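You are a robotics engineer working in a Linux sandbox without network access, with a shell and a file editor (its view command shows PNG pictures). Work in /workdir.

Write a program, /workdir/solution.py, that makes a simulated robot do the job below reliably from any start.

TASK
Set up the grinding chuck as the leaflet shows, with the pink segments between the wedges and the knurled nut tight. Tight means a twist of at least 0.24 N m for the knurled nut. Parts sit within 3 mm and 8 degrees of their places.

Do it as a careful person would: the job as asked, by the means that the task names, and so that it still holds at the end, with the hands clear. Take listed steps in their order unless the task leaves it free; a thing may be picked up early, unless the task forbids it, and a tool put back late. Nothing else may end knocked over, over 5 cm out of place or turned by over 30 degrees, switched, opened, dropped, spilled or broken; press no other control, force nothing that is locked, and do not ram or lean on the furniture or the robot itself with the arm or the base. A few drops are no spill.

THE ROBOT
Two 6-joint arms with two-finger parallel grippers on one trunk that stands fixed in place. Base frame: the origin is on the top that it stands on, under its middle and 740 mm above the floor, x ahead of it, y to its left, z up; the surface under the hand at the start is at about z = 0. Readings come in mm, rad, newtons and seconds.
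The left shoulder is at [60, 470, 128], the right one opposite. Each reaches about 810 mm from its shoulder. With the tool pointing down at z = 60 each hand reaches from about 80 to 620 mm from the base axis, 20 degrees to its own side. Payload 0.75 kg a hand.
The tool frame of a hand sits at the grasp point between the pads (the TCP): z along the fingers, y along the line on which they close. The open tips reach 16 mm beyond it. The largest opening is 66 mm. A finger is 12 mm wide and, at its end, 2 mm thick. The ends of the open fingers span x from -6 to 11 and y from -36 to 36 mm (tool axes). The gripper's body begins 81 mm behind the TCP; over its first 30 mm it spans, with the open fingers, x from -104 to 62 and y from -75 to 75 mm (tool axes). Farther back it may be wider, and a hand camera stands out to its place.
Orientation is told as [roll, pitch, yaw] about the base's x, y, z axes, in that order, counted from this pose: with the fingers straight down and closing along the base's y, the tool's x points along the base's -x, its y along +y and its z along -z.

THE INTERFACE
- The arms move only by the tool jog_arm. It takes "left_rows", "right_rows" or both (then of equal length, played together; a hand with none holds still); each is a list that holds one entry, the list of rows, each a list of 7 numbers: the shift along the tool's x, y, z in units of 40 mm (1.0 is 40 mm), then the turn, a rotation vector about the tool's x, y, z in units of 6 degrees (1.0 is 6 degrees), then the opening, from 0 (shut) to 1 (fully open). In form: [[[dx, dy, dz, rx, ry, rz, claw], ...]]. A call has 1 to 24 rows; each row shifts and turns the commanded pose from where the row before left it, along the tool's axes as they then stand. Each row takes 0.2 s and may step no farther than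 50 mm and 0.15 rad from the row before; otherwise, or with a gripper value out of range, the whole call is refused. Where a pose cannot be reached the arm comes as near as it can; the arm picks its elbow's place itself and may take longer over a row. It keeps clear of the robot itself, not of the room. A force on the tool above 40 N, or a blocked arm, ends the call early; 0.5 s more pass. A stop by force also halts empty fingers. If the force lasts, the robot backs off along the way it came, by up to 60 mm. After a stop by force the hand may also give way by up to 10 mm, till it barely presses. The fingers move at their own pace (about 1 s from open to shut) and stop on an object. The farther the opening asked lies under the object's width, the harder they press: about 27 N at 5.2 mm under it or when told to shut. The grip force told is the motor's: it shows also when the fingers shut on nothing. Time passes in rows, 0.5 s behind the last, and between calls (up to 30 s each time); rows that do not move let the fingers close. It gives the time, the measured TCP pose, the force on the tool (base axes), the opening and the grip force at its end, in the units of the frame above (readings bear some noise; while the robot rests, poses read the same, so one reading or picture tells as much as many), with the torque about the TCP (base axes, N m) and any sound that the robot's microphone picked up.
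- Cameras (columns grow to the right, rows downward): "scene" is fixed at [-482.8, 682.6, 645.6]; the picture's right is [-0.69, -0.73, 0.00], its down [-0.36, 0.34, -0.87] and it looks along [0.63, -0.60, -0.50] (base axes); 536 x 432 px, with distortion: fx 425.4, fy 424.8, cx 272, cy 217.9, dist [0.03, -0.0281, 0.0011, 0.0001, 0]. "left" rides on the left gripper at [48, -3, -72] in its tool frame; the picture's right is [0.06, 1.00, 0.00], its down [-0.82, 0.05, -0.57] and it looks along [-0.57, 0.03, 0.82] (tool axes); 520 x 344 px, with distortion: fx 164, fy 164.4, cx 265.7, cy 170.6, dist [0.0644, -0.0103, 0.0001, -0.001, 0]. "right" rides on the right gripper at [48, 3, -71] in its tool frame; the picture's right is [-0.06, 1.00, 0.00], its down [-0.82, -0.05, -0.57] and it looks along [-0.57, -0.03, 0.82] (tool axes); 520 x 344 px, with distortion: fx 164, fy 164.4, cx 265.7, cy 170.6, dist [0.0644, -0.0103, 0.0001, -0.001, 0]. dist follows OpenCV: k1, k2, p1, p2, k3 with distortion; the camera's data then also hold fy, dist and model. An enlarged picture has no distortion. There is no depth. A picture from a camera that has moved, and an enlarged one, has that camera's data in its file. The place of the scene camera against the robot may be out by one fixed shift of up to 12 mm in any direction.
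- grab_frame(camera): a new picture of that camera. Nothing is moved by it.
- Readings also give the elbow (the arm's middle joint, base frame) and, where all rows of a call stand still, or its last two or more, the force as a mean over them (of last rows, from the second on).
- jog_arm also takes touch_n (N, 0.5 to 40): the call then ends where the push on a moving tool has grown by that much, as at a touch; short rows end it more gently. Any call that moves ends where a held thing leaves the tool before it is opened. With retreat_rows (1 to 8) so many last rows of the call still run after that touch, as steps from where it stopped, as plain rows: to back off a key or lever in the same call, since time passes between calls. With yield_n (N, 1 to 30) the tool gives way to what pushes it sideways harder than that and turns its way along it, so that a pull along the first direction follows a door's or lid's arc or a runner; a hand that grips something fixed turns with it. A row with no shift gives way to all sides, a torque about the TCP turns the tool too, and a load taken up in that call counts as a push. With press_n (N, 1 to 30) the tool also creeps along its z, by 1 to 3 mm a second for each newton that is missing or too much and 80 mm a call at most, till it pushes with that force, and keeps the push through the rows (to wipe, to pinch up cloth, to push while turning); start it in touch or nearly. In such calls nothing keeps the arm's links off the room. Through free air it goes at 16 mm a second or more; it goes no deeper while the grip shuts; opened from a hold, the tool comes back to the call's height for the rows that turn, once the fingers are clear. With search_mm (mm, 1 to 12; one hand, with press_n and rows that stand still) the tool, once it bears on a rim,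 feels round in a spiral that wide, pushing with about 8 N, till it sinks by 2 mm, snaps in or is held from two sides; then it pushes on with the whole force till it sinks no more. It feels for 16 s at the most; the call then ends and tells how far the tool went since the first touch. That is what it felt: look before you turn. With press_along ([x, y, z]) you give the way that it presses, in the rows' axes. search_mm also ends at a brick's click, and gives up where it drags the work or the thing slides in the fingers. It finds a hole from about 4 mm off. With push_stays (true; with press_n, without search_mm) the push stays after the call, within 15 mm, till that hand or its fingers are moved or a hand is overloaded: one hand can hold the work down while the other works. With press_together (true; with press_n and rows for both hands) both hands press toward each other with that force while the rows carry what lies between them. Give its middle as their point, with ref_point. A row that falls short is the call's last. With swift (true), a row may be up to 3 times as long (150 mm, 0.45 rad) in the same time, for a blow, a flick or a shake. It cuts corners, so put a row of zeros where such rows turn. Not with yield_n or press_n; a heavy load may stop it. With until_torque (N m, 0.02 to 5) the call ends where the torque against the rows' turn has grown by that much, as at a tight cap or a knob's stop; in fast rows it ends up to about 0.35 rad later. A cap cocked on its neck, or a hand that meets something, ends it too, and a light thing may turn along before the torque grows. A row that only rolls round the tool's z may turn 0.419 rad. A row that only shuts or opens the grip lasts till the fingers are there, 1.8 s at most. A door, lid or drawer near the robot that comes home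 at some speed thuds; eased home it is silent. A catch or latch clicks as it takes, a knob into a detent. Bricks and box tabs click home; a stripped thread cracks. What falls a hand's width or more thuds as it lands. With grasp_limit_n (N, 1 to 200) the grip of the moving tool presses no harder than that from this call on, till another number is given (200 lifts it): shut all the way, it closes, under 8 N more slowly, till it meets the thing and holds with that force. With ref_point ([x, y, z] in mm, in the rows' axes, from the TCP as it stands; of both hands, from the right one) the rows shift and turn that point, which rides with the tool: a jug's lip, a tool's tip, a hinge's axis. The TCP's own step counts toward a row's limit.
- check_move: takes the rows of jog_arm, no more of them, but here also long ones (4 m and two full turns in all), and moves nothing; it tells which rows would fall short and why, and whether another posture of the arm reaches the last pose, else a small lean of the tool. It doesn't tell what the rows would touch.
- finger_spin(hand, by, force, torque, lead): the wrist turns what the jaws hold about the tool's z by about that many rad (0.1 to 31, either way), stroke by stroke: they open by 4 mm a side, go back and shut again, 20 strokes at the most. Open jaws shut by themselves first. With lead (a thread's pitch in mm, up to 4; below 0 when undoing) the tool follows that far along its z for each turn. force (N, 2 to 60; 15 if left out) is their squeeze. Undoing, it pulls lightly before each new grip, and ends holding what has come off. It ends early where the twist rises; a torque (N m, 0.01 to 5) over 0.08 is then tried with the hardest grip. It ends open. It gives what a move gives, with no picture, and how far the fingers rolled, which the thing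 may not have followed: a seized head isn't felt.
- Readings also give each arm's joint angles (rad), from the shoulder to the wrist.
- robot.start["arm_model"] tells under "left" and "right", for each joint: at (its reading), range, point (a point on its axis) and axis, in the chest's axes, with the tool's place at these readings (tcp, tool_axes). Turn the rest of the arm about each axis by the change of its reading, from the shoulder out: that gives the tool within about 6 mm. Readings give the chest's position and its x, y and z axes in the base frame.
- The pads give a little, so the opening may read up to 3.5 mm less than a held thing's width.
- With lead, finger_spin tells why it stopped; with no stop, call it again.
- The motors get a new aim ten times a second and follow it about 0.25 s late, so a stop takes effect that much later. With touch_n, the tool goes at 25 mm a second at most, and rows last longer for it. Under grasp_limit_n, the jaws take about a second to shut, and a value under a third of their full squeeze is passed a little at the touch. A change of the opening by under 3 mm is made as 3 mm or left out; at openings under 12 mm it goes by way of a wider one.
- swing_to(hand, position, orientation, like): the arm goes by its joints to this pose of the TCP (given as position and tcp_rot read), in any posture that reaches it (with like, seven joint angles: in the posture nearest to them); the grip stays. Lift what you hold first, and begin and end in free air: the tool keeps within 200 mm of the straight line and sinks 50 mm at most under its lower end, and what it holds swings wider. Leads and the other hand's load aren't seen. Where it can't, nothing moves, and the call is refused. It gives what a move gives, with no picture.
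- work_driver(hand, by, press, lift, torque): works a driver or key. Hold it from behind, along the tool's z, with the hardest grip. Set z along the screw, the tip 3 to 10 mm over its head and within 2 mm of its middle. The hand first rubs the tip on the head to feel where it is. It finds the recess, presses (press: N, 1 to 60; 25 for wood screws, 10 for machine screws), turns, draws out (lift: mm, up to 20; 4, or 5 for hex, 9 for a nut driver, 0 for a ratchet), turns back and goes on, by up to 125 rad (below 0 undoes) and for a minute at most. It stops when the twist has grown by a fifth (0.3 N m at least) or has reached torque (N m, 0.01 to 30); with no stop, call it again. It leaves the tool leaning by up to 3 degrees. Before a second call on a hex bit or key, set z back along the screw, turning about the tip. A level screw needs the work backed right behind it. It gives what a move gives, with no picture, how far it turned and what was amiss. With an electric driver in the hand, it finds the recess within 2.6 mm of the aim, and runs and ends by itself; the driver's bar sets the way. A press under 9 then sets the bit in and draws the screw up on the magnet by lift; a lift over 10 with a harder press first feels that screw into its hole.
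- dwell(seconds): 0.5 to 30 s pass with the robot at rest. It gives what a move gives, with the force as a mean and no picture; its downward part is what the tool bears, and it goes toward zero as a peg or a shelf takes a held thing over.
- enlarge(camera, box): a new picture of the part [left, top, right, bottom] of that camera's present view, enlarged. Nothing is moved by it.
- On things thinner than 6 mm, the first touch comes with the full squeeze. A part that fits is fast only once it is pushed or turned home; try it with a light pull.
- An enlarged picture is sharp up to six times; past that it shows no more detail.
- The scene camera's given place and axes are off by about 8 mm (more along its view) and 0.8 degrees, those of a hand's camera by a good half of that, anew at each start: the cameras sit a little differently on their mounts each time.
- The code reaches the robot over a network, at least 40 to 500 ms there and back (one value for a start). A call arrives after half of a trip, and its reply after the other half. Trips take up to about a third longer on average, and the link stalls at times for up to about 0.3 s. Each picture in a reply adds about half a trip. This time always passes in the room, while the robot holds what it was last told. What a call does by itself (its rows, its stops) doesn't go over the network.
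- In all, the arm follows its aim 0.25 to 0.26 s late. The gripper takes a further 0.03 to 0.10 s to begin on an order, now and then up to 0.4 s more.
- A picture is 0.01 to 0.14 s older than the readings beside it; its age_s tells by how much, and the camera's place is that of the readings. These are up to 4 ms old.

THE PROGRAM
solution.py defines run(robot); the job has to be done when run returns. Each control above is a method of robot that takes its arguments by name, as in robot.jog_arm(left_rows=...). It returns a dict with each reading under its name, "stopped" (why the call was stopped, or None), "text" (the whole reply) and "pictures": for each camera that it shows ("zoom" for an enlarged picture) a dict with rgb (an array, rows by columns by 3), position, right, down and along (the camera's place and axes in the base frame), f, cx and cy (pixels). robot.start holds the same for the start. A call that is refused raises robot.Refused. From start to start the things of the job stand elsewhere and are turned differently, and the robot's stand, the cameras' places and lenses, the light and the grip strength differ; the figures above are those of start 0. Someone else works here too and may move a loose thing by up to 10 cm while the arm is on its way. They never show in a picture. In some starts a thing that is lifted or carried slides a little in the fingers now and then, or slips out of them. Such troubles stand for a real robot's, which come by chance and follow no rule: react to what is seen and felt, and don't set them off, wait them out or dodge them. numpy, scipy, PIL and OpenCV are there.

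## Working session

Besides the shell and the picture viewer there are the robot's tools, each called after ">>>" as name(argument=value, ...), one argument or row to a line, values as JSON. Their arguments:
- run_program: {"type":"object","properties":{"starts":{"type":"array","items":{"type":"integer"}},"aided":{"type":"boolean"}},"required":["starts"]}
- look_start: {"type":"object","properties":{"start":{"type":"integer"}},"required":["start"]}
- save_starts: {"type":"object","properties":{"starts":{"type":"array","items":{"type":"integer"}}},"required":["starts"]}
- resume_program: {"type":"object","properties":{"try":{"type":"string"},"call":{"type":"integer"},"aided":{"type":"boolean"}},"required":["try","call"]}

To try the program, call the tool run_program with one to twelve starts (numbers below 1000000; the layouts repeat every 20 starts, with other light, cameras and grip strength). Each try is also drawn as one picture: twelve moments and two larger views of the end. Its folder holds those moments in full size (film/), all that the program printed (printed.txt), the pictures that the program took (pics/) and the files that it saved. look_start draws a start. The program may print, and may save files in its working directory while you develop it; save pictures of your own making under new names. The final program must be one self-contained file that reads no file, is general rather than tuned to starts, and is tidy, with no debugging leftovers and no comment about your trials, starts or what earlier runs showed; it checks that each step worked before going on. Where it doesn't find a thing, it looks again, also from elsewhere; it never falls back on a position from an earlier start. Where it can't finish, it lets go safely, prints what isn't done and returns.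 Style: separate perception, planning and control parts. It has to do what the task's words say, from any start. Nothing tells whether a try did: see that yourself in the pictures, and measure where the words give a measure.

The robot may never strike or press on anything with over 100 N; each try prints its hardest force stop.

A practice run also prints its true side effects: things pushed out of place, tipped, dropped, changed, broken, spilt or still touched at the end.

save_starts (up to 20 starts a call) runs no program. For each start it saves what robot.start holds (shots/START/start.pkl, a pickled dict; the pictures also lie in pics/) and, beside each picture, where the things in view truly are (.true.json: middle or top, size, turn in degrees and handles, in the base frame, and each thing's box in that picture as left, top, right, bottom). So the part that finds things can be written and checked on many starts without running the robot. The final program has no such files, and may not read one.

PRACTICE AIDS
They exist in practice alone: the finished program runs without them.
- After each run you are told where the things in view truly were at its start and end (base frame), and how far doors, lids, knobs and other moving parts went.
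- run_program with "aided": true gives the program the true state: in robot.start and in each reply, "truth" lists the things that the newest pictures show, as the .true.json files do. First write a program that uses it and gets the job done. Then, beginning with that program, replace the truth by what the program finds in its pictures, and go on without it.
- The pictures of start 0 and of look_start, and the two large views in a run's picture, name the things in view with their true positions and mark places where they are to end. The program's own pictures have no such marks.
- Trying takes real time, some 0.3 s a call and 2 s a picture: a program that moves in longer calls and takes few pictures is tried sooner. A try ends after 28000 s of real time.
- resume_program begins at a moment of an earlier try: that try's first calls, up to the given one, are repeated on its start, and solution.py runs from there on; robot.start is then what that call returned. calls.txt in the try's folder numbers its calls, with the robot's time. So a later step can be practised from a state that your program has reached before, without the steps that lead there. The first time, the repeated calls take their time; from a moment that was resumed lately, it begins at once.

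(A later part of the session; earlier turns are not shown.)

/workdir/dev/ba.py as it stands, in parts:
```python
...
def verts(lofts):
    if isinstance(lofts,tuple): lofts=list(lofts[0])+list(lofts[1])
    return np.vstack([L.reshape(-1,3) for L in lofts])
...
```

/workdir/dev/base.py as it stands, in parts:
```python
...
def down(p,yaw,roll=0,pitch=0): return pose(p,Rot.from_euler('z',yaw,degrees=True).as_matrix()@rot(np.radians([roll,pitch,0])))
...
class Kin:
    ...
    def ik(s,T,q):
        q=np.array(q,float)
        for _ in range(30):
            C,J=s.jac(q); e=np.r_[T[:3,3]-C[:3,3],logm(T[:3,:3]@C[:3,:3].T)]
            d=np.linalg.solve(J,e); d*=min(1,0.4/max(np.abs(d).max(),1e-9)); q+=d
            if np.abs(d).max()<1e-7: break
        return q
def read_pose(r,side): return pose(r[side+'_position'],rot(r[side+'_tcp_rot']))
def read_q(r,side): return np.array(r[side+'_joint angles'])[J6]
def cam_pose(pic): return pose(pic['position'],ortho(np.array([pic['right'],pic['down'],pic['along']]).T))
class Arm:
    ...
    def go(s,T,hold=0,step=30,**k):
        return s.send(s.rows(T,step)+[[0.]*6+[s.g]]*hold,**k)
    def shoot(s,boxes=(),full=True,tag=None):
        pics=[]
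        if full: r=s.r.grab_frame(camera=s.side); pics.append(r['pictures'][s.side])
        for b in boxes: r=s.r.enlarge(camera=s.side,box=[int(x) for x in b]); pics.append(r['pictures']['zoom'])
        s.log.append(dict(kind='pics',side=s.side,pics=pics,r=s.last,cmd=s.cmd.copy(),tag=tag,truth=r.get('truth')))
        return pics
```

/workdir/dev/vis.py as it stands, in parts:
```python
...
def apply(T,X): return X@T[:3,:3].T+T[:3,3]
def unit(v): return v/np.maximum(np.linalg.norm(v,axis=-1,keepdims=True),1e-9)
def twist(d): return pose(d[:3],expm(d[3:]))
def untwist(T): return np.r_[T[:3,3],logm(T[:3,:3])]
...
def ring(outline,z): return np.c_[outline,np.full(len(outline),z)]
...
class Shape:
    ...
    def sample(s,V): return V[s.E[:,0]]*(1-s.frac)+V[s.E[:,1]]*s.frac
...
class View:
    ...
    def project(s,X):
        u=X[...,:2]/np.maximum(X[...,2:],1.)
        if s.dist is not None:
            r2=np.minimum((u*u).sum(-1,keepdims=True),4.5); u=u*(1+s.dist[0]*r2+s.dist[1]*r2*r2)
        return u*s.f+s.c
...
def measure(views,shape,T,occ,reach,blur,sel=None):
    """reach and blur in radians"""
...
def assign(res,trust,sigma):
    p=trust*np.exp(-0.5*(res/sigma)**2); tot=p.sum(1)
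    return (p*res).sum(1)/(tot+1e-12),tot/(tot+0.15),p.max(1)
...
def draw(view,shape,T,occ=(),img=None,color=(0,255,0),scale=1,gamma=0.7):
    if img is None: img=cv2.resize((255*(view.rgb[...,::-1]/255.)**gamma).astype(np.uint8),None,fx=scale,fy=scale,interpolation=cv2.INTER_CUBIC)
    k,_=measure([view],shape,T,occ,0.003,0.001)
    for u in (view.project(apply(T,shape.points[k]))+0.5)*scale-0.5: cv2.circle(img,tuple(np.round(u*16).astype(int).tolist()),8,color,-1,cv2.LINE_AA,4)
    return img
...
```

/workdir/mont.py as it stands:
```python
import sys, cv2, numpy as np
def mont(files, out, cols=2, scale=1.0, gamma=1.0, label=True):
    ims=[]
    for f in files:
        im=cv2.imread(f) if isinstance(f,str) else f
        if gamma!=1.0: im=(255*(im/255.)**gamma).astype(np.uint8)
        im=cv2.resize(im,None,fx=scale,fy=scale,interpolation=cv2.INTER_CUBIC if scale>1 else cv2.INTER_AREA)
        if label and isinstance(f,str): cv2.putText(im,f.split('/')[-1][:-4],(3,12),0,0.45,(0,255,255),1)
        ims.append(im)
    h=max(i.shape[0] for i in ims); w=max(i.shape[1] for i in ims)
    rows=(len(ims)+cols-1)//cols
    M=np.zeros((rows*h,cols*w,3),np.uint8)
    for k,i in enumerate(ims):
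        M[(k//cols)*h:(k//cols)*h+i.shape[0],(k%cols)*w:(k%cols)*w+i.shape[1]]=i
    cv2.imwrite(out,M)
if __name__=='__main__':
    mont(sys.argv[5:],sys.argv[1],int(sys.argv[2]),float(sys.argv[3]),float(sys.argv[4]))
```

View /workdir/v/a.png

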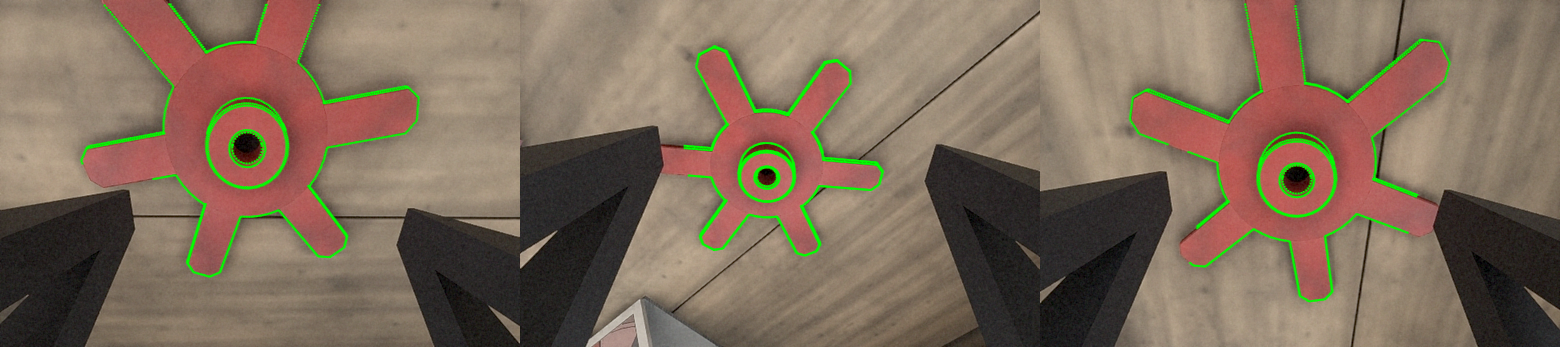

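```bash
cd /workdir; sed -i 's/^ST=.*/ST=dict(L=66,w=8.05,t=4,k=4,Rd=32,td=6.1,Rh=15,h=16,c=.6,r=5.5,c2=1)/' dev/vis.py; cat > solution.py <<'EOF'
import sys; sys.path.insert(0,'/workdir/dev')
from base import *
def run(robot):
    LOG=[dict(kind='start',r=robot.start)]
    arms={s:Arm(robot,s,LOG) for s in ('left','right')}
    for side,sg in (('left',1),('right',-1)):
        a=arms[side]; a.go(down([200,sg*300,200],-sg*60))
        a.go(down([150,sg*230,150],-sg*90,0,20),hold=2)
        for g in (1,0.7,0.45,0.3):
            a.g=g; r=a.go(a.cmd,hold=5); w=63*g+3
            a.shoot([[173,90,347,205]]+[[270+k*w-43,112,270+k*w+43,169] for k in(-1,1)]+[[0,0,520,344]],tag='fingers')
        a.g=1
    L,R=arms['left'],arms['right']
    R.go(down([160,-110,130],90,0,-35),hold=2)
    L.g=0.45
    for yaw in(-90,-45,0):
        L.go(down([150,50,150],yaw),hold=4)
        R.shoot([[170,130,350,250]],tag='other')
    pickle.dump(LOG,open('log.pkl','wb'))
EOF
```

```text
(no output)
```

>>> run_program(
  starts=[0,3],
  aided=true,
)

```text
start 0: the program ran to its end; ended at 38 s after 62 calls; force stops 0; side effects: none; picture: runs/006_start0/film.png
truly, at the start (base frame, mm): steel wedge middle [3.0, -108.0, 11.0], turned 8.0 degrees; grinding segment middle [169.0, 212.0, 32.0], turned -5.0 degrees; steel wedge middle [0.0, -244.0, 11.0], turned 33.0 degrees; grinding segment middle [171.0, 145.0, 32.0], turned 30.0 degrees; steel wedge middle [62.0, -207.0, 11.0], turned 2.0 degrees; grinding segment middle [14.0, 334.0, 32.0], turned -24.0 degrees; steel wedge middle [138.0, -119.0, 11.0], turned -20.0 degrees; grinding segment middle [75.0, 155.0, 32.0], turned 63.0 degrees; steel wedge middle [12.0, -163.0, 11.0], turned 6.0 degrees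; grinding segment middle [6.0, 172.0, 32.0], turned -8.0 degrees; steel wedge middle [52.0, -283.0, 11.0], turned -43.0 degrees; grinding segment middle [75.0, 259.0, 32.0], turned 155.0 degrees; star clamp middle [279.0, 314.0, 8.0], turned -19.0 degrees; thick washer middle [210.0, -120.0, 4.0], turned 77.0 degrees; knurled nut middle [201.0, -247.0, 8.0], turned -118.0 degrees
truly, at the end (base frame, mm): steel wedge middle [3.0, -108.0, 11.0], turned 8.0 degrees; grinding segment middle [169.0, 212.0, 32.0], turned -5.0 degrees; steel wedge middle [0.0, -244.0, 11.0], turned 33.0 degrees; grinding segment middle [171.0, 145.0, 32.0], turned 30.0 degrees; steel wedge middle [62.0, -207.0, 11.0], turned 2.0 degrees; grinding segment middle [14.0, 334.0, 32.0], turned -24.0 degrees; steel wedge middle [138.0, -119.0, 11.0], turned -20.0 degrees; grinding segment middle [75.0, 155.0, 32.0], turned 63.0 degrees; steel wedge middle [12.0, -163.0, 11.0], turned 6.0 degrees; grinding segment middle [6.0, 172.0, 32.0], turned -8.0 degrees; steel wedge middle [52.0, -283.0, 11.0], turned -43.0 degrees; grinding segment middle [75.0, 259.0, 32.0], turned 155.0 degrees; star clamp middle [279.0, 314.0, 8.0], turned -19.0 degrees; thick washer middle [210.0, -120.0, 4.0], turned 77.0 degrees; knurled nut middle [201.0, -247.0, 8.0], turned -118.0 degrees; chuck body middle [165.0, 0.0, 34.0], turned -90.0 degrees

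start 3: the program ran to its end; ended at 67 s after 62 calls; force stops 0; side effects: none; picture: runs/006_start3/film.png
truly, at the start (base frame, mm): steel wedge middle [55.0, -144.0, 11.0], turned -160.0 degrees; grinding segment middle [170.0, 174.0, 32.0], turned 32.0 degrees; steel wedge middle [75.0, -236.0, 11.0], turned 115.0 degrees; grinding segment middle [9.0, 208.0, 32.0], turned 23.0 degrees; steel wedge middle [21.0, -283.0, 11.0], turned 5.0 degrees; grinding segment middle [134.0, 349.0, 32.0], turned -32.0 degrees; steel wedge middle [139.0, -169.0, 11.0], turned 35.0 degrees; grinding segment middle [18.0, 104.0, 32.0], turned -41.0 degrees; steel wedge middle [198.0, -276.0, 11.0], turned -1.0 degrees; grinding segment middle [104.0, 181.0, 32.0], turned -8.0 degrees; steel wedge middle [200.0, -325.0, 11.0], turned 2.0 degrees; grinding segment middle [-11.0, 282.0, 32.0], turned -20.0 degrees; star clamp middle [309.0, 345.0, 8.0], turned 99.0 degrees; thick washer middle [-12.0, -88.0, 4.0], turned 11.0 degrees; knurled nut middle [222.0, -189.0, 8.0], turned -87.0 degrees; leaflet middle [372.0, 2.0, 133.0], turned -90.0 degrees
truly, at the end (base frame, mm): steel wedge middle [55.0, -144.0, 11.0], turned -160.0 degrees; grinding segment middle [170.0, 174.0, 32.0], turned 32.0 degrees; steel wedge middle [75.0, -236.0, 11.0], turned 115.0 degrees; grinding segment middle [9.0, 208.0, 32.0], turned 23.0 degrees; steel wedge middle [21.0, -283.0, 11.0], turned 5.0 degrees; grinding segment middle [134.0, 349.0, 32.0], turned -32.0 degrees; steel wedge middle [139.0, -169.0, 11.0], turned 35.0 degrees; grinding segment middle [18.0, 104.0, 32.0], turned -41.0 degrees; steel wedge middle [198.0, -276.0, 11.0], turned -1.0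 degrees; grinding segment middle [104.0, 181.0, 32.0], turned -8.0 degrees; steel wedge middle [200.0, -325.0, 11.0], turned 2.0 degrees; grinding segment middle [-11.0, 282.0, 32.0], turned -20.0 degrees; star clamp middle [309.0, 345.0, 8.0], turned 99.0 degrees; thick washer middle [-12.0, -88.0, 4.0], turned 11.0 degrees; knurled nut middle [222.0, -189.0, 8.0], turned -87.0 degrees; chuck body middle [165.0, 0.0, 34.0], turned -90.0 degrees
```

```bash
cd /workdir; python3 - <<'EOF'
import sys; sys.path.insert(0,'/workdir/dev')
from base import *
from mont import mont
L=pickle.load(open('runs/006_start3/log.pkl','rb'))
P=[e for e in L if e['kind']=='pics']
g=lambda tag,k=0:[e['pics'][k]['rgb'][...,::-1] for e in P if e['tag']==tag]
print({k:v for k,v in P[0]['pics'][4].items() if k!='rgb'})
mont(g('other',1)+[g('fingers',2)[0],g('fingers',3)[0],g('fingers',4)[0],g('fingers',2)[6],g('fingers',3)[6],g('fingers',4)[6]],'v/a.png',3,1.0,0.6)
EOF
```

```text
{'position': array([147.8, 252.1, 232.3]), 'right': array([0.9974, 0.0633, 0.0338]), 'down': array([ 0.0528, -0.9664,  0.2514]), 'along': array([ 0.0485, -0.2489, -0.9673]), 'f': 174.5, 'cx': 263.7, 'cy': 172.0, 'age_s': 0.113}
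```

View /workdir/v/a.png

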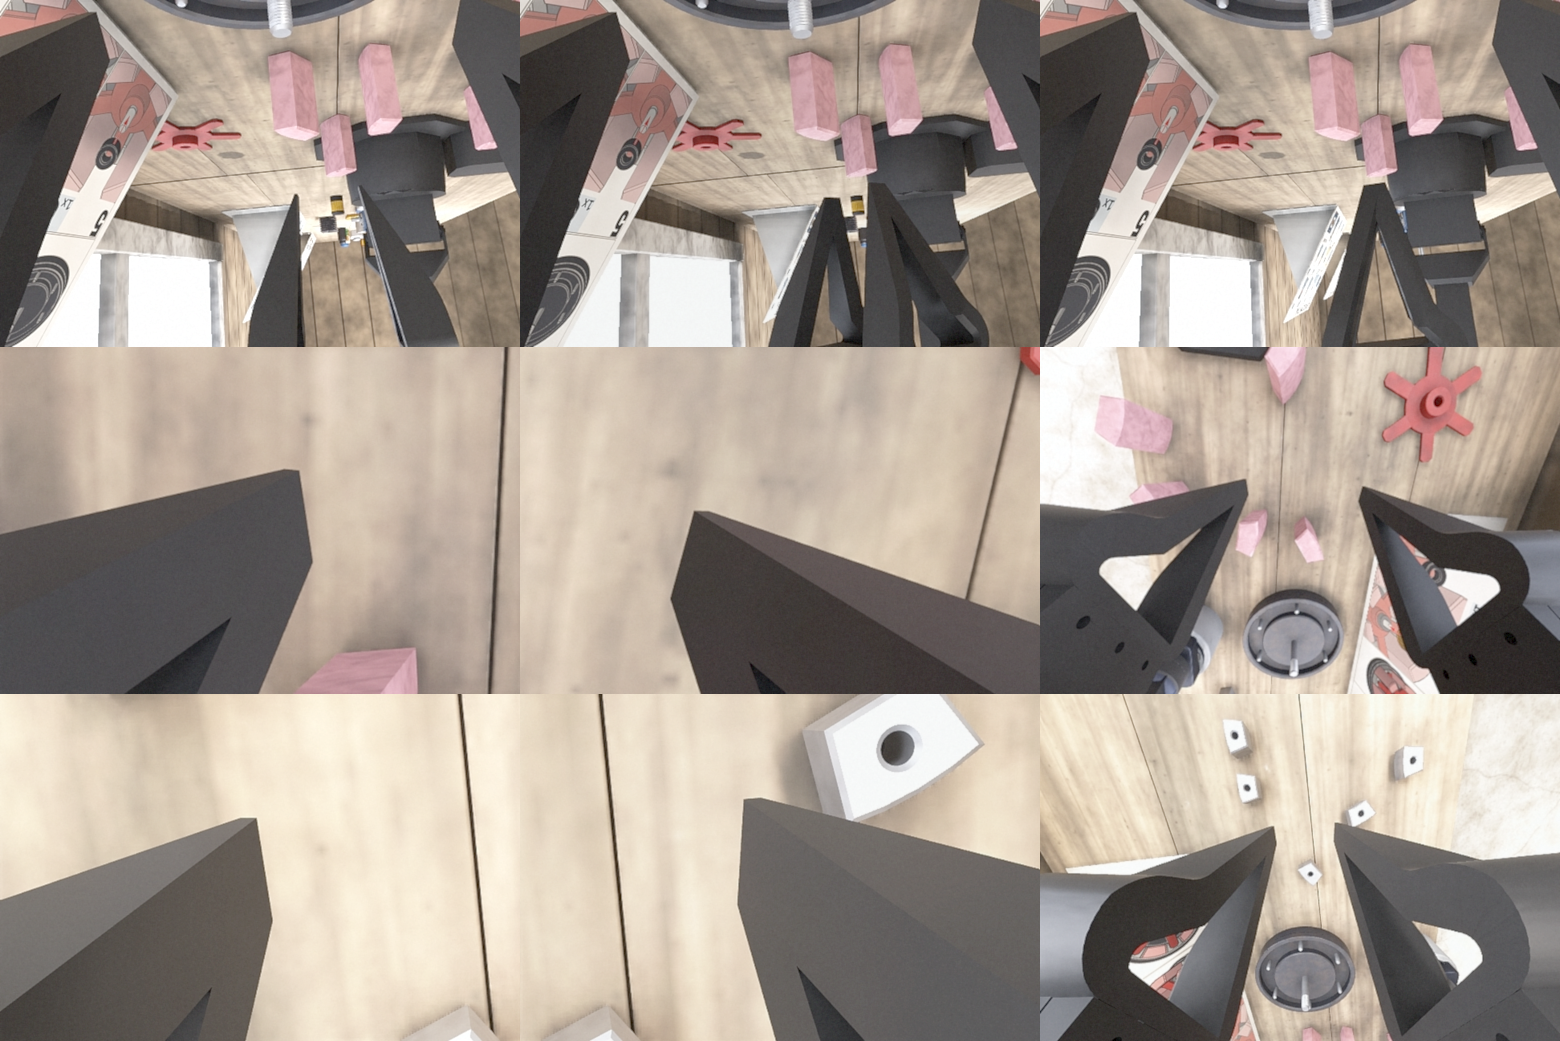

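```bash
cd /workdir; cat > dev/t6.py <<'EOF'
import sys,time; sys.path[:0]=['/workdir/dev','/workdir']
from ba import *
from mont import mont
np.set_printoptions(precision=2,suppress=True,linewidth=200)
cal={(0,'right'):[-3.04,-4.25,11.07,-2.57,6.29,-20.9],(0,'left'):[-1.95,4.12,5.24,-3.36,-4.51,2.13],(3,'right'):[0.55,-0.63,11.74,0.08,-12.54,11.18],(3,'left'):[0.01,1.35,-4.33,-5.28,0.84,-19.57]}
FP=dict(xa=10,xb=-2,z=15,th=1.5,y0=0,sa=.4,sb=.3,so=.35,si=0.0,dxa=0,dz=0)
def fl(p,gap):
    out=[]
    for sg in(1,-1):
        def rect(h):
            x0,x1,y0,y1=p['xb']-p['sb']*h+sg*p['dxa'],p['xa']+p['sa']*h+sg*p['dxa'],p['y0']+p['si']*h,p['y0']+p['th']+p['so']*h
            return ring(np.array([[x0,y0],[x1,y0],[x1,y1],[x0,y1]])*[1,sg]+[0,sg*gap/2],p['z']-h+sg*p['dz'])[::sg]
        A,B=rect(22),rect(0)
        out.append(np.array([A,B,np.tile(B.mean(0),(4,1))]))
    return out
sets=[]
for s in(0,3):
    L=pickle.load(open(f'runs/006_start{s}/log.pkl','rb')); st=L[0]['r']
    for side in('left','right'):
        X=inv(read_pose(st,side))@cam_pose(st['pictures'][side]); x=np.array(cal[s,side]); print(side,X[:3,3],X[:3,:3].T.ravel().round(3))
        T=inv(X@twist(np.r_[x[:3],x[3:]*1e-3]))
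        sets.append(dict(T=T,T0=T,X=X,obs=[([View(p) for p in e['pics'][1:4]],e['r'][side+'_finger_gap']) for e in L if e['kind']=='pics' and e['tag']=='fingers' and e['side']==side]))
p=dict(FP); keys=list(p); m=len(keys)
for sc in[30,30,30,20,20,20,12,12,12,8,8,8,5,5,5,3,3,3,2,2,2,1,1,1,1,1]:
    sc*=1e-3; N=m+6*len(sets); H=np.zeros((N,N)); b=np.zeros(N); H[:m,:m]=np.diag([1 if k[0]!='s' else 400 for k in keys]); scs=[]
    for i,d in enumerate(sets):
        T=d['T']; sl=np.r_[np.arange(m),m+6*i+np.arange(6)]; P=np.diag(1/np.r_[1,1,2,np.radians([.3,.3,1])]**2)
        H[np.ix_(sl[m:],sl[m:])]+=P; b[sl[m:]]+=P@untwist(inv(T)@d['T0'])
        for vs,gap in d['obs']:
            S=Shape(fl(p,gap),0.7); D=[]
            for k in keys:
                q=dict(p); q[k]+=1e-3; D.append((S.sample(verts(fl(q,gap)))-S.points)/1e-3)
            D=np.array(D); k,obs=measure(vs,S,T,(),3.5*sc,.35*sc)
            for v,kk,n,pos,trust,w in obs:
                Xo=S.points[kk]; X=apply(T,Xo); dd=(v.project(X)*n).sum(1)
                g=np.stack([((v.project(X+0.01*T[:3,j])*n).sum(1)-dd)/0.01 for j in range(3)],1)
                J=np.c_[np.einsum('mnk,nk->nm',D[:,kk],g),g,np.cross(Xo,g)]
                sigma=max(0.7,sc*v.f[0]); r,conf,best=assign(pos-dd[:,None],trust,sigma); scs+=list(best)
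                W=conf*w/(2*sigma)**2; H[np.ix_(sl,sl)]+=(J*W[:,None]).T@J; b[sl]+=J.T@(W*r)
    dx=np.linalg.solve(H,b)
    for k,x in zip(keys,dx): p[k]=float(p[k]+x)
    for i,d in enumerate(sets): d['T']=d['T']@twist(dx[m+6*i:m+6*i+6])
print(np.mean(scs),{k:round(v,3) for k,v in p.items()})
ims=[]
for d in sets:
    e=untwist(inv(d['T0'])@d['T']); f=untwist(d['X']@d['T']); print(e[:3],np.degrees(e[3:]),' vs nominal',f[:3],np.degrees(f[3:]))
    vs,gap=d['obs'][0]; ims.append(draw(vs[0],Shape(fl(p,gap),.7),d['T']))
mont(ims,'v/a.png',2)
EOF
python3 dev/t6.py
```

```text
left [ 48.16  -2.66 -72.27] [ 0.06  1.    0.   -0.82  0.05 -0.57 -0.57  0.03  0.82]
right [ 46.81   2.06 -72.28] [-0.06  1.    0.   -0.82 -0.05 -0.57 -0.57 -0.03  0.82]
left [ 47.03  -3.24 -72.34] [ 0.06  1.   -0.   -0.82  0.05 -0.58 -0.57  0.04  0.82]
right [ 47.44   3.33 -72.29] [-0.06  1.   -0.   -0.82 -0.05 -0.58 -0.57 -0.04  0.82]
0.5441953493145468 {'xa': 8.776, 'xb': -1.643, 'z': 16.848, 'th': 0.0, 'y0': -0.064, 'sa': 0.297, 'sb': 0.355, 'so': 0.161, 'si': 0.101, 'dxa': 0.018, 'dz': -0.011}
[ 0.59  0.01 -2.76] [0.29 0.48 0.7 ]  vs nominal [ 7.33  1.91 -4.54] [0.16 0.69 0.45]
[-0.31 -0.75  0.15] [-0.01 -0.34 -1.46]  vs nominal [  2.52   1.97 -11.26] [-0.4  -0.22 -0.27]
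[-0.34 -0.27 -0.65] [ 0.1  -0.27 -0.86]  vs nominal [-1.33 -0.21  3.93] [-0.48  0.06  0.08]
[0.01 0.6  3.24] [-0.09  0.26  1.35]  vs nominal [ 6.22  1.35 -6.72] [-0.31  0.24  0.41]
```

View /workdir/v/a.png

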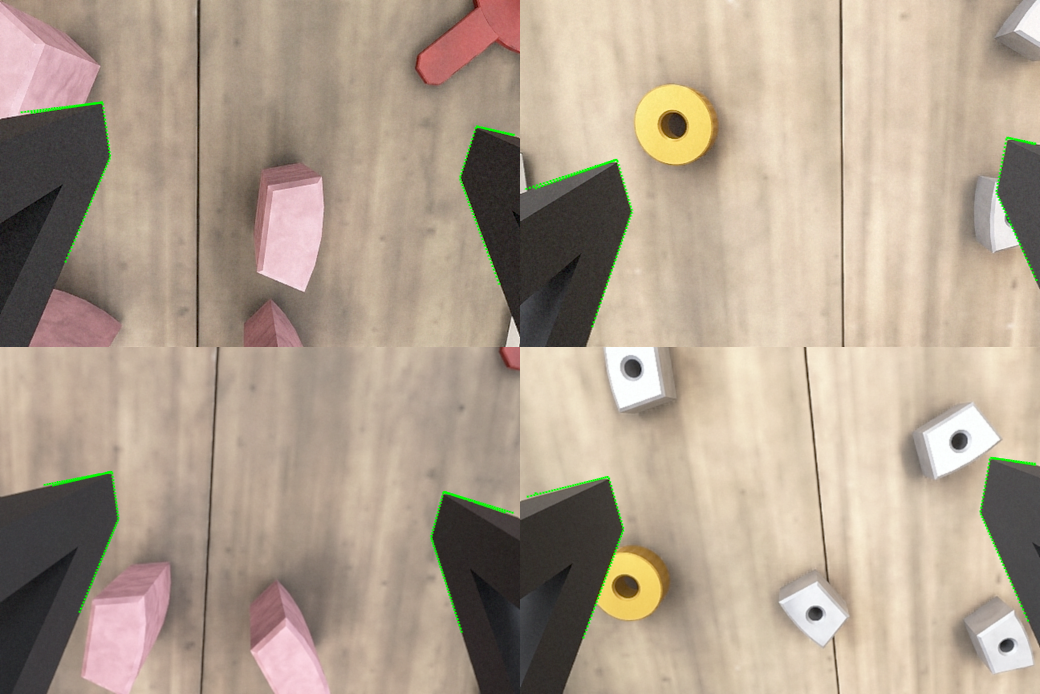

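```bash
cd /workdir; cat >> dev/vis.py <<'EOF'
class Outline(Shape):
    def __init__(s,lines,step):
        s.V=V=np.vstack(lines); E=[]; b=0
        for l in lines: E+=[(b+i,b+i+1) for i in range(len(l)-1)]; b+=len(l)
        E=np.array(E); count=np.maximum(1,np.round(np.linalg.norm(V[E[:,1]]-V[E[:,0]],axis=1)/step)).astype(int)
        k=np.repeat(np.arange(len(E)),count); s.frac=np.concatenate([(np.arange(c)+.5)/c for c in count])[:,None]
        s.E=E[k]; s.weight=np.ones(len(k)); s.points=s.sample(V); s.tangent=unit(V[s.E[:,1]]-V[s.E[:,0]]); s.tris=np.zeros((0,3,3))
    def facing(s,eye): return np.arange(len(s.points))
EOF
python3 - <<'EOF'
s=open('dev/t6.py').read()
a=s.index('FP=dict'); b=s.index('sets=[]')
s=s[:a]+'''FP=dict(xa=8.8,xb=-1.6,z=16.8,th=1.2,y0=0,sa=.3,sb=.35,so=.3,si=0.05)
def fl(p,gap):
    out=[]; h=22
    for sg in(1,-1):
        out.append(np.array([[p['xb']-p['sb']*h,p['y0']+p['si']*h,-h],[p['xb'],p['y0'],0],[p['xa'],p['y0'],0],[p['xa'],p['y0']+p['th'],0],[p['xa']+p['sa']*h,p['y0']+p['th']+p['so']*h,-h]])*[1,sg,1]+[0,sg*gap/2,p['z']])
    return out
'''+s[b:]
s=s.replace('Shape(fl','Outline(fl').replace("[30,30,30,20,20,20,12,12,12,8,8,8,","[20,20,20,12,12,12,8,8,8,5,5,5,5,").replace("mont(ims,'v/a.png',2)","")
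open('dev/t6.py','w').write(s)
EOF
python3 dev/t6.py | tail -5
cat > dev/an2.py <<'EOF'
import sys; sys.path.insert(0,'/workdir/dev')
from base import *
np.set_printoptions(precision=1,suppress=True,linewidth=200)
for f in sys.argv[1:]:
  L=pickle.load(open(f'runs/{f}/log.pkl','rb'))
  st=L[0]['r']; K={s:Kin(st,s) for s in('left','right')}
  for s in('left','right'):
    rows=[]; prev=None
    for e in L[1:]:
        if e['kind']=='move' and e['side']==s:
            r=e['r']; q=read_q(r,s); qr=K[s].ik(read_pose(r,s),q); qc=K[s].ik(e['cmd'],q)
            if prev is not None: rows.append(np.r_[qr-prev,qc-qr,np.hypot(*(np.array(r[s+'_position'][:2])-K[s].pts[0][:2]))/1e3]*1e3)
            prev=qr
    A=np.array(rows); print(f,s)
    for j in range(6):
        o=''
        for name,m in [('big+',A[:,j]>30),('big-',A[:,j]<-30),('sm+',(A[:,j]>2.5)&(A[:,j]<15)&(np.abs(A[:,:6]).max(1)<20)),('sm-',(A[:,j]<-2.5)&(A[:,j]>-15)&(np.abs(A[:,:6]).max(1)<20))]:
            if m.any(): o+=f' {name} {A[m,6+j].mean():6.1f}±{A[m,6+j].std():4.1f}'
        print(' ',j,o)
    if f.startswith('005'):
        for sg in(1,-1): print([(int(a[12]),int(a[7])) for a in A if a[1]*sg>15])
EOF
python3 dev/an2.py 004_start0 004_start3 005_start0
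```

```text
0.8337313025865192 {'xa': 8.448, 'xb': -1.645, 'z': 16.851, 'th': 1.576, 'y0': -0.062, 'sa': 0.196, 'sb': 0.354, 'so': 0.459, 'si': 0.1}
[ 0.76 -0.02 -2.66] [0.17 0.04 0.64]  vs nominal [ 7.5   1.88 -4.44] [0.04 0.24 0.39]
[-0.48 -0.73  0.09] [ 0.04  0.1  -1.47]  vs nominal [  2.34   1.98 -11.31] [-0.37  0.22 -0.28]
[-0.44 -0.3  -0.73] [-0.   -0.01 -0.93]  vs nominal [-1.43 -0.24  3.85] [-0.59  0.32  0.02]
[0.13 0.61 3.29] [-0.04 -0.06  1.27]  vs nominal [ 6.34  1.36 -6.68] [-0.26 -0.08  0.34]
004_start0 left
  0  big+    0.4± 1.5 big-   -7.5± 4.0 sm+   -1.5± 0.4 sm-   -6.8± 1.3
  1  big+   -2.9± 4.2 big-  -36.2± 6.1 sm-  -38.5± 0.0
  2  big+    2.8± 5.6 big-  -12.0± 5.9 sm+   -3.5± 4.3 sm-   -9.3± 2.5
  3  big+   16.4± 3.0 big-   12.4± 3.1 sm+   18.2± 3.5 sm-   14.0± 3.7
  4  big+    2.5± 3.6 big-   -2.7± 4.6 sm+    1.9± 4.7 sm-    1.2± 5.3
  5  big+   -1.5± 3.8 big-   -9.5± 2.6 sm+   -4.0± 3.2 sm-   -8.8± 3.4
004_start0 right
  0  big+   -1.0± 1.9 big-   -5.7± 2.5 sm+   -1.7± 1.0 sm-   -7.4± 1.0
  1  big+   -2.3± 4.7 big-  -38.9± 6.7 sm+   -6.4± 1.9 sm-  -47.5± 0.4
  2  big+    4.9± 4.1 big-  -15.7± 5.8 sm+    1.6± 3.2 sm-   -2.9± 4.0
  3  big+   15.7± 2.6 big-   10.0± 1.5 sm+   14.6± 3.6 sm-   12.0± 3.5
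  4  big+    5.4± 4.3 big-   -4.4± 4.3 sm+   -1.5± 4.0 sm-   -4.6± 4.3
  5  big+   -0.8± 2.5 big-   -7.6± 2.7 sm+   -1.6± 4.7 sm-   -9.3± 2.5
004_start3 left
  0  big+   -0.1± 1.3 big-   -6.3± 5.4 sm+   -0.9± 1.3 sm-   -6.2± 1.2
  1  big+   -4.0± 3.3 big-  -40.0± 6.6 sm+   -5.1± 0.0 sm-  -34.5± 7.9
  2  big+    5.7± 3.0 big-  -13.4± 4.5 sm+    0.9± 3.8 sm-   -6.9± 2.7
  3  big+   16.9± 2.7 big-   12.0± 2.6 sm+   16.6± 2.3 sm-   13.1± 1.9
  4  big+    3.5± 4.6 big-   -3.8± 2.3 sm+   -0.4± 3.4 sm-   -0.2± 3.3
  5  big+   -2.2± 3.3 big-   -7.6± 3.8 sm+   -2.5± 2.9 sm-   -8.4± 3.4
004_start3 right
  0  big+    0.0± 1.8 big-   -3.9± 2.7 sm+    0.4± 1.8 sm-   -5.8± 0.9
  1  big+   16.1± 3.9 big-  -21.1± 5.6 sm+    7.7± 5.7 sm-  -25.7± 0.0
  2  big+    4.9± 3.2 big-  -10.6± 5.4 sm+    1.2± 2.6 sm-   -3.1± 4.7
  3  big+    7.5± 1.9 big-    3.7± 2.2 sm+    8.7± 3.3 sm-    7.5± 2.5
  4  big+    4.2± 4.7 big-   -3.5± 3.0 sm+    0.7± 4.4 sm-   -0.5± 3.0
  5  big+    1.5± 4.1 big-   -6.8± 3.2 sm+    0.3± 3.6 sm-   -7.0± 4.7
005_start0 left
  0  big+   -0.7± 6.0 big-   -7.0± 4.2 sm-   -5.0± 0.0
  1  big+    9.7± 3.8 big-  -11.0± 2.5 sm+    9.4± 0.0
  2  big+    4.6± 3.3 big-  -13.0± 2.1 sm-   -4.3± 0.0
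  3 
  4  big+    4.4± 2.3 big-   -5.3± 3.9 sm+   -7.3± 0.0
  5  big+   -2.1± 8.5 big-   -8.6± 6.9 sm+   -7.2± 0.0 sm-   -3.3± 0.0
[(269, 11), (264, 9), (287, 6), (205, 5), (208, 7), (215, 16)]
[(222, -12), (234, -14), (218, -12), (177, -10), (183, -10), (132, -6)]
005_start0 right
  0  big+    0.7± 2.2 big-   -4.0± 3.2
  1  big+    2.6± 3.7 big-  -21.4± 6.2
  2  big+   -1.3± 3.8 big-  -14.8± 4.4
  3 
  4  big+    8.3± 4.6 big-    1.7± 3.2
  5  big+   -4.1± 2.9 big-   -9.4± 5.0
[(262, 9), (259, 3), (271, 2), (258, -3), (258, -3), (258, 1), (378, 2), (377, 3), (381, 2), (383, 7), (438, 3)]
[(216, -13), (202, -10), (229, -20), (231, -24), (184, -20), (333, -28), (307, -25), (352, -24), (339, -30), (220, -15)]
```

```bash
cd /workdir; cat > solution.py <<'EOF'
import sys; sys.path.insert(0,'/workdir/dev')
from base import *
def run(robot):
    LOG=[dict(kind='start',r=robot.start)]
    arms={s:Arm(robot,s,LOG) for s in ('left','right')}
    for side,sg in (('left',1),('right',-1)):
        a=arms[side]; a.go(down([230,sg*400,230],-sg*30))
    a=arms['right']; a.g=0.5
    for yaw in(48,90,138,180):
        a.go(down([165,0,110],yaw),hold=3)
        r=robot.enlarge(camera='scene',box=[215,95,385,235]); LOG.append(dict(kind='pics',tag='hand',pics=[r['pictures']['zoom']],r=a.last))
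    a.go(down([130,-150,130],90))
    keep=a.cmd.copy()
    for p in([-12,-88,18],[41,-68,18],[27,-79,28],[45,-332,28],[228,-381,28],[105,0,42],[-23,-192,28]):
        out=[]
        for yaw in range(-60,270,30):
            a.cmd=keep.copy()
            rows=[]
            for T in (down([130,-150,130],(yaw+90)/2),down([p[0],p[1],130],yaw),down(p,yaw)): rows+=a.rows(T,1000,10)
            try:
                r=robot.check_move(right_rows=[rows]); print(p,yaw,r['text'].replace('\n',' | ')[:330])
            except robot.Refused as e: print('refused',e)
    a.cmd=keep
    print(list(r))
    r=robot.swing_to(hand='right',position=[130,-150,130],orientation=[0,0,1.57]); print(r['text'])
    pickle.dump(LOG,open('log.pkl','wb'))
EOF
```

```text
(no output)
```

>>> run_program(
  starts=[0],
  aided=true,
)

```text
start 0: the program ran to its end; ended at 24 s after 89 calls; force stops 0; side effects: none; picture: runs/007_start0/film.png
truly, at the start (base frame, mm): steel wedge middle [3.0, -108.0, 11.0], turned 8.0 degrees; grinding segment middle [169.0, 212.0, 32.0], turned -5.0 degrees; steel wedge middle [0.0, -244.0, 11.0], turned 33.0 degrees; grinding segment middle [171.0, 145.0, 32.0], turned 30.0 degrees; steel wedge middle [62.0, -207.0, 11.0], turned 2.0 degrees; grinding segment middle [14.0, 334.0, 32.0], turned -24.0 degrees; steel wedge middle [138.0, -119.0, 11.0], turned -20.0 degrees; grinding segment middle [75.0, 155.0, 32.0], turned 63.0 degrees; steel wedge middle [12.0, -163.0, 11.0], turned 6.0 degrees; grinding segment middle [6.0, 172.0, 32.0], turned -8.0 degrees; steel wedge middle [52.0, -283.0, 11.0], turned -43.0 degrees; grinding segment middle [75.0, 259.0, 32.0], turned 155.0 degrees; star clamp middle [279.0, 314.0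, 8.0], turned -19.0 degrees; thick washer middle [210.0, -120.0, 4.0], turned 77.0 degrees; knurled nut middle [201.0, -247.0, 8.0], turned -118.0 degrees
truly, at the end (base frame, mm): steel wedge middle [3.0, -108.0, 11.0], turned 8.0 degrees; grinding segment middle [169.0, 212.0, 32.0], turned -5.0 degrees; steel wedge middle [0.0, -244.0, 11.0], turned 33.0 degrees; grinding segment middle [171.0, 145.0, 32.0], turned 30.0 degrees; steel wedge middle [62.0, -207.0, 11.0], turned 2.0 degrees; grinding segment middle [14.0, 334.0, 32.0], turned -24.0 degrees; steel wedge middle [138.0, -119.0, 11.0], turned -20.0 degrees; grinding segment middle [75.0, 155.0, 32.0], turned 63.0 degrees; steel wedge middle [12.0, -163.0, 11.0], turned 6.0 degrees; grinding segment middle [6.0, 172.0, 32.0], turned -8.0 degrees; steel wedge middle [52.0, -283.0, 11.0], turned -43.0 degrees; grinding segment middle [75.0, 259.0, 32.0], turned 155.0 degrees; star clamp middle [279.0, 314.0, 8.0], turned -19.0 degrees; thick washer middle [210.0, -120.0, 4.0], turned 77.0 degrees; knurled nut middle [201.0, -247.0, 8.0], turned -118.0 degrees; chuck body middle [165.0, 0.0, 34.0], turned -90.0 degrees
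in reach
[228, -381, 28] 90 every row is in reach
[228, -381, 28] 120 every row is in reach
[228, -381, 28] 150 every row is in reach
[228, -381, 28] 180 every row is in reach
[228, -381, 28] 210 right hand would fall short: row 2, 3 (row 2: joint 6 at its end (1 is at the shoulder); short by 12.0 mm and 0.052 rad; no clear posture reaches the last pose from here; it does with the tool turned by [0.227, 0.14, 0.0] rad about the base axes)
[228, -381, 28] 240 right hand would fall short: row 2, 3 (row 2: joint 6 at its end (1 is at the shoulder); short by 62.0 mm and 0.332 rad; another posture of the arm reaches the last pose)
[105, 0, 42] -60 every row is in reach
[105, 0, 42] -30 every row is in reach
[105, 0, 42] 0 every row is in reach
[105, 0, 42] 30 every row is in reach
[105, 0, 42] 60 every row is in reach
[105, 0, 42] 90 every row is in reach
[105, 0, 42] 120 every row is in reach
[105, 0, 42] 150 every row is in reach
[105, 0, 42] 180 right hand would fall short: row 3 (row 3: the arm would meet the robot's body; short by 20.0 mm and 0.0 rad; no clear posture reaches the last pose from here; it does with the tool turned by [-0.192, 0.192, 0.0] rad about the base axes)
[105, 0, 42] 210 every row is in reach
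[105, 0, 42] 240 every row is in reach
[-23, -192, 28] -60 every row is in reach
[-23, -192, 28] -30 every row is in reach
[-23, -192, 28] 0 every row is in reach
[-23, -192, 28] 30 every row is in reach
[-23, -192, 28] 60 every row is in reach
[-23, -192, 28] 90 every row is in reach
[-23, -192, 28] 120 every row is in reach
[-23, -192, 28] 150 every row is in reach
[-23, -192, 28] 180 every row is in reach
[-23, -192, 28] 210 every row is in reach
[-23, -192, 28] 240 every row is in reach
['stopped', 'text', 'every row is in reach', 'truth', 'pictures']
time_s: 23.5
left_position: [230.4, 400.9, 229.4]
left_tcp_rot: [0.005, 0.009, -0.524]
left_contact_force: [4.6, -1.3, 0.8]
left_moment: [-0.01, 0.03, 0.03]
left_finger_gap: 65.9
left_grasp_force: 0.1
left_joint angles: [0.391, -0.578, 0.0, 2.091, -0.005, 1.637, -0.134]
left_elbow: [-44.8, 513.0, 412.0]
right_position: [129.4, -152.0, 121.7]
right_tcp_rot: [0.004, 0.03, 1.572]
right_contact_force: [0.4, 3.6, -1.7]
right_moment: [-0.24, -0.07, 0.0]
right_finger_gap: 33.0
right_grasp_force: 0.1
right_joint angles: [1.358, -0.026, 0.0, 1.967, -0.002, 1.232, -0.216]
right_elbow: [71.0, -419.9, 430.0]
chest position: [-0.1, 0.1, 128.0]
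chest axes: [[1.0, 0.0, 0.0], [0.0, 1.0, 0.0], [0.0, 0.0, 1.0]]
```

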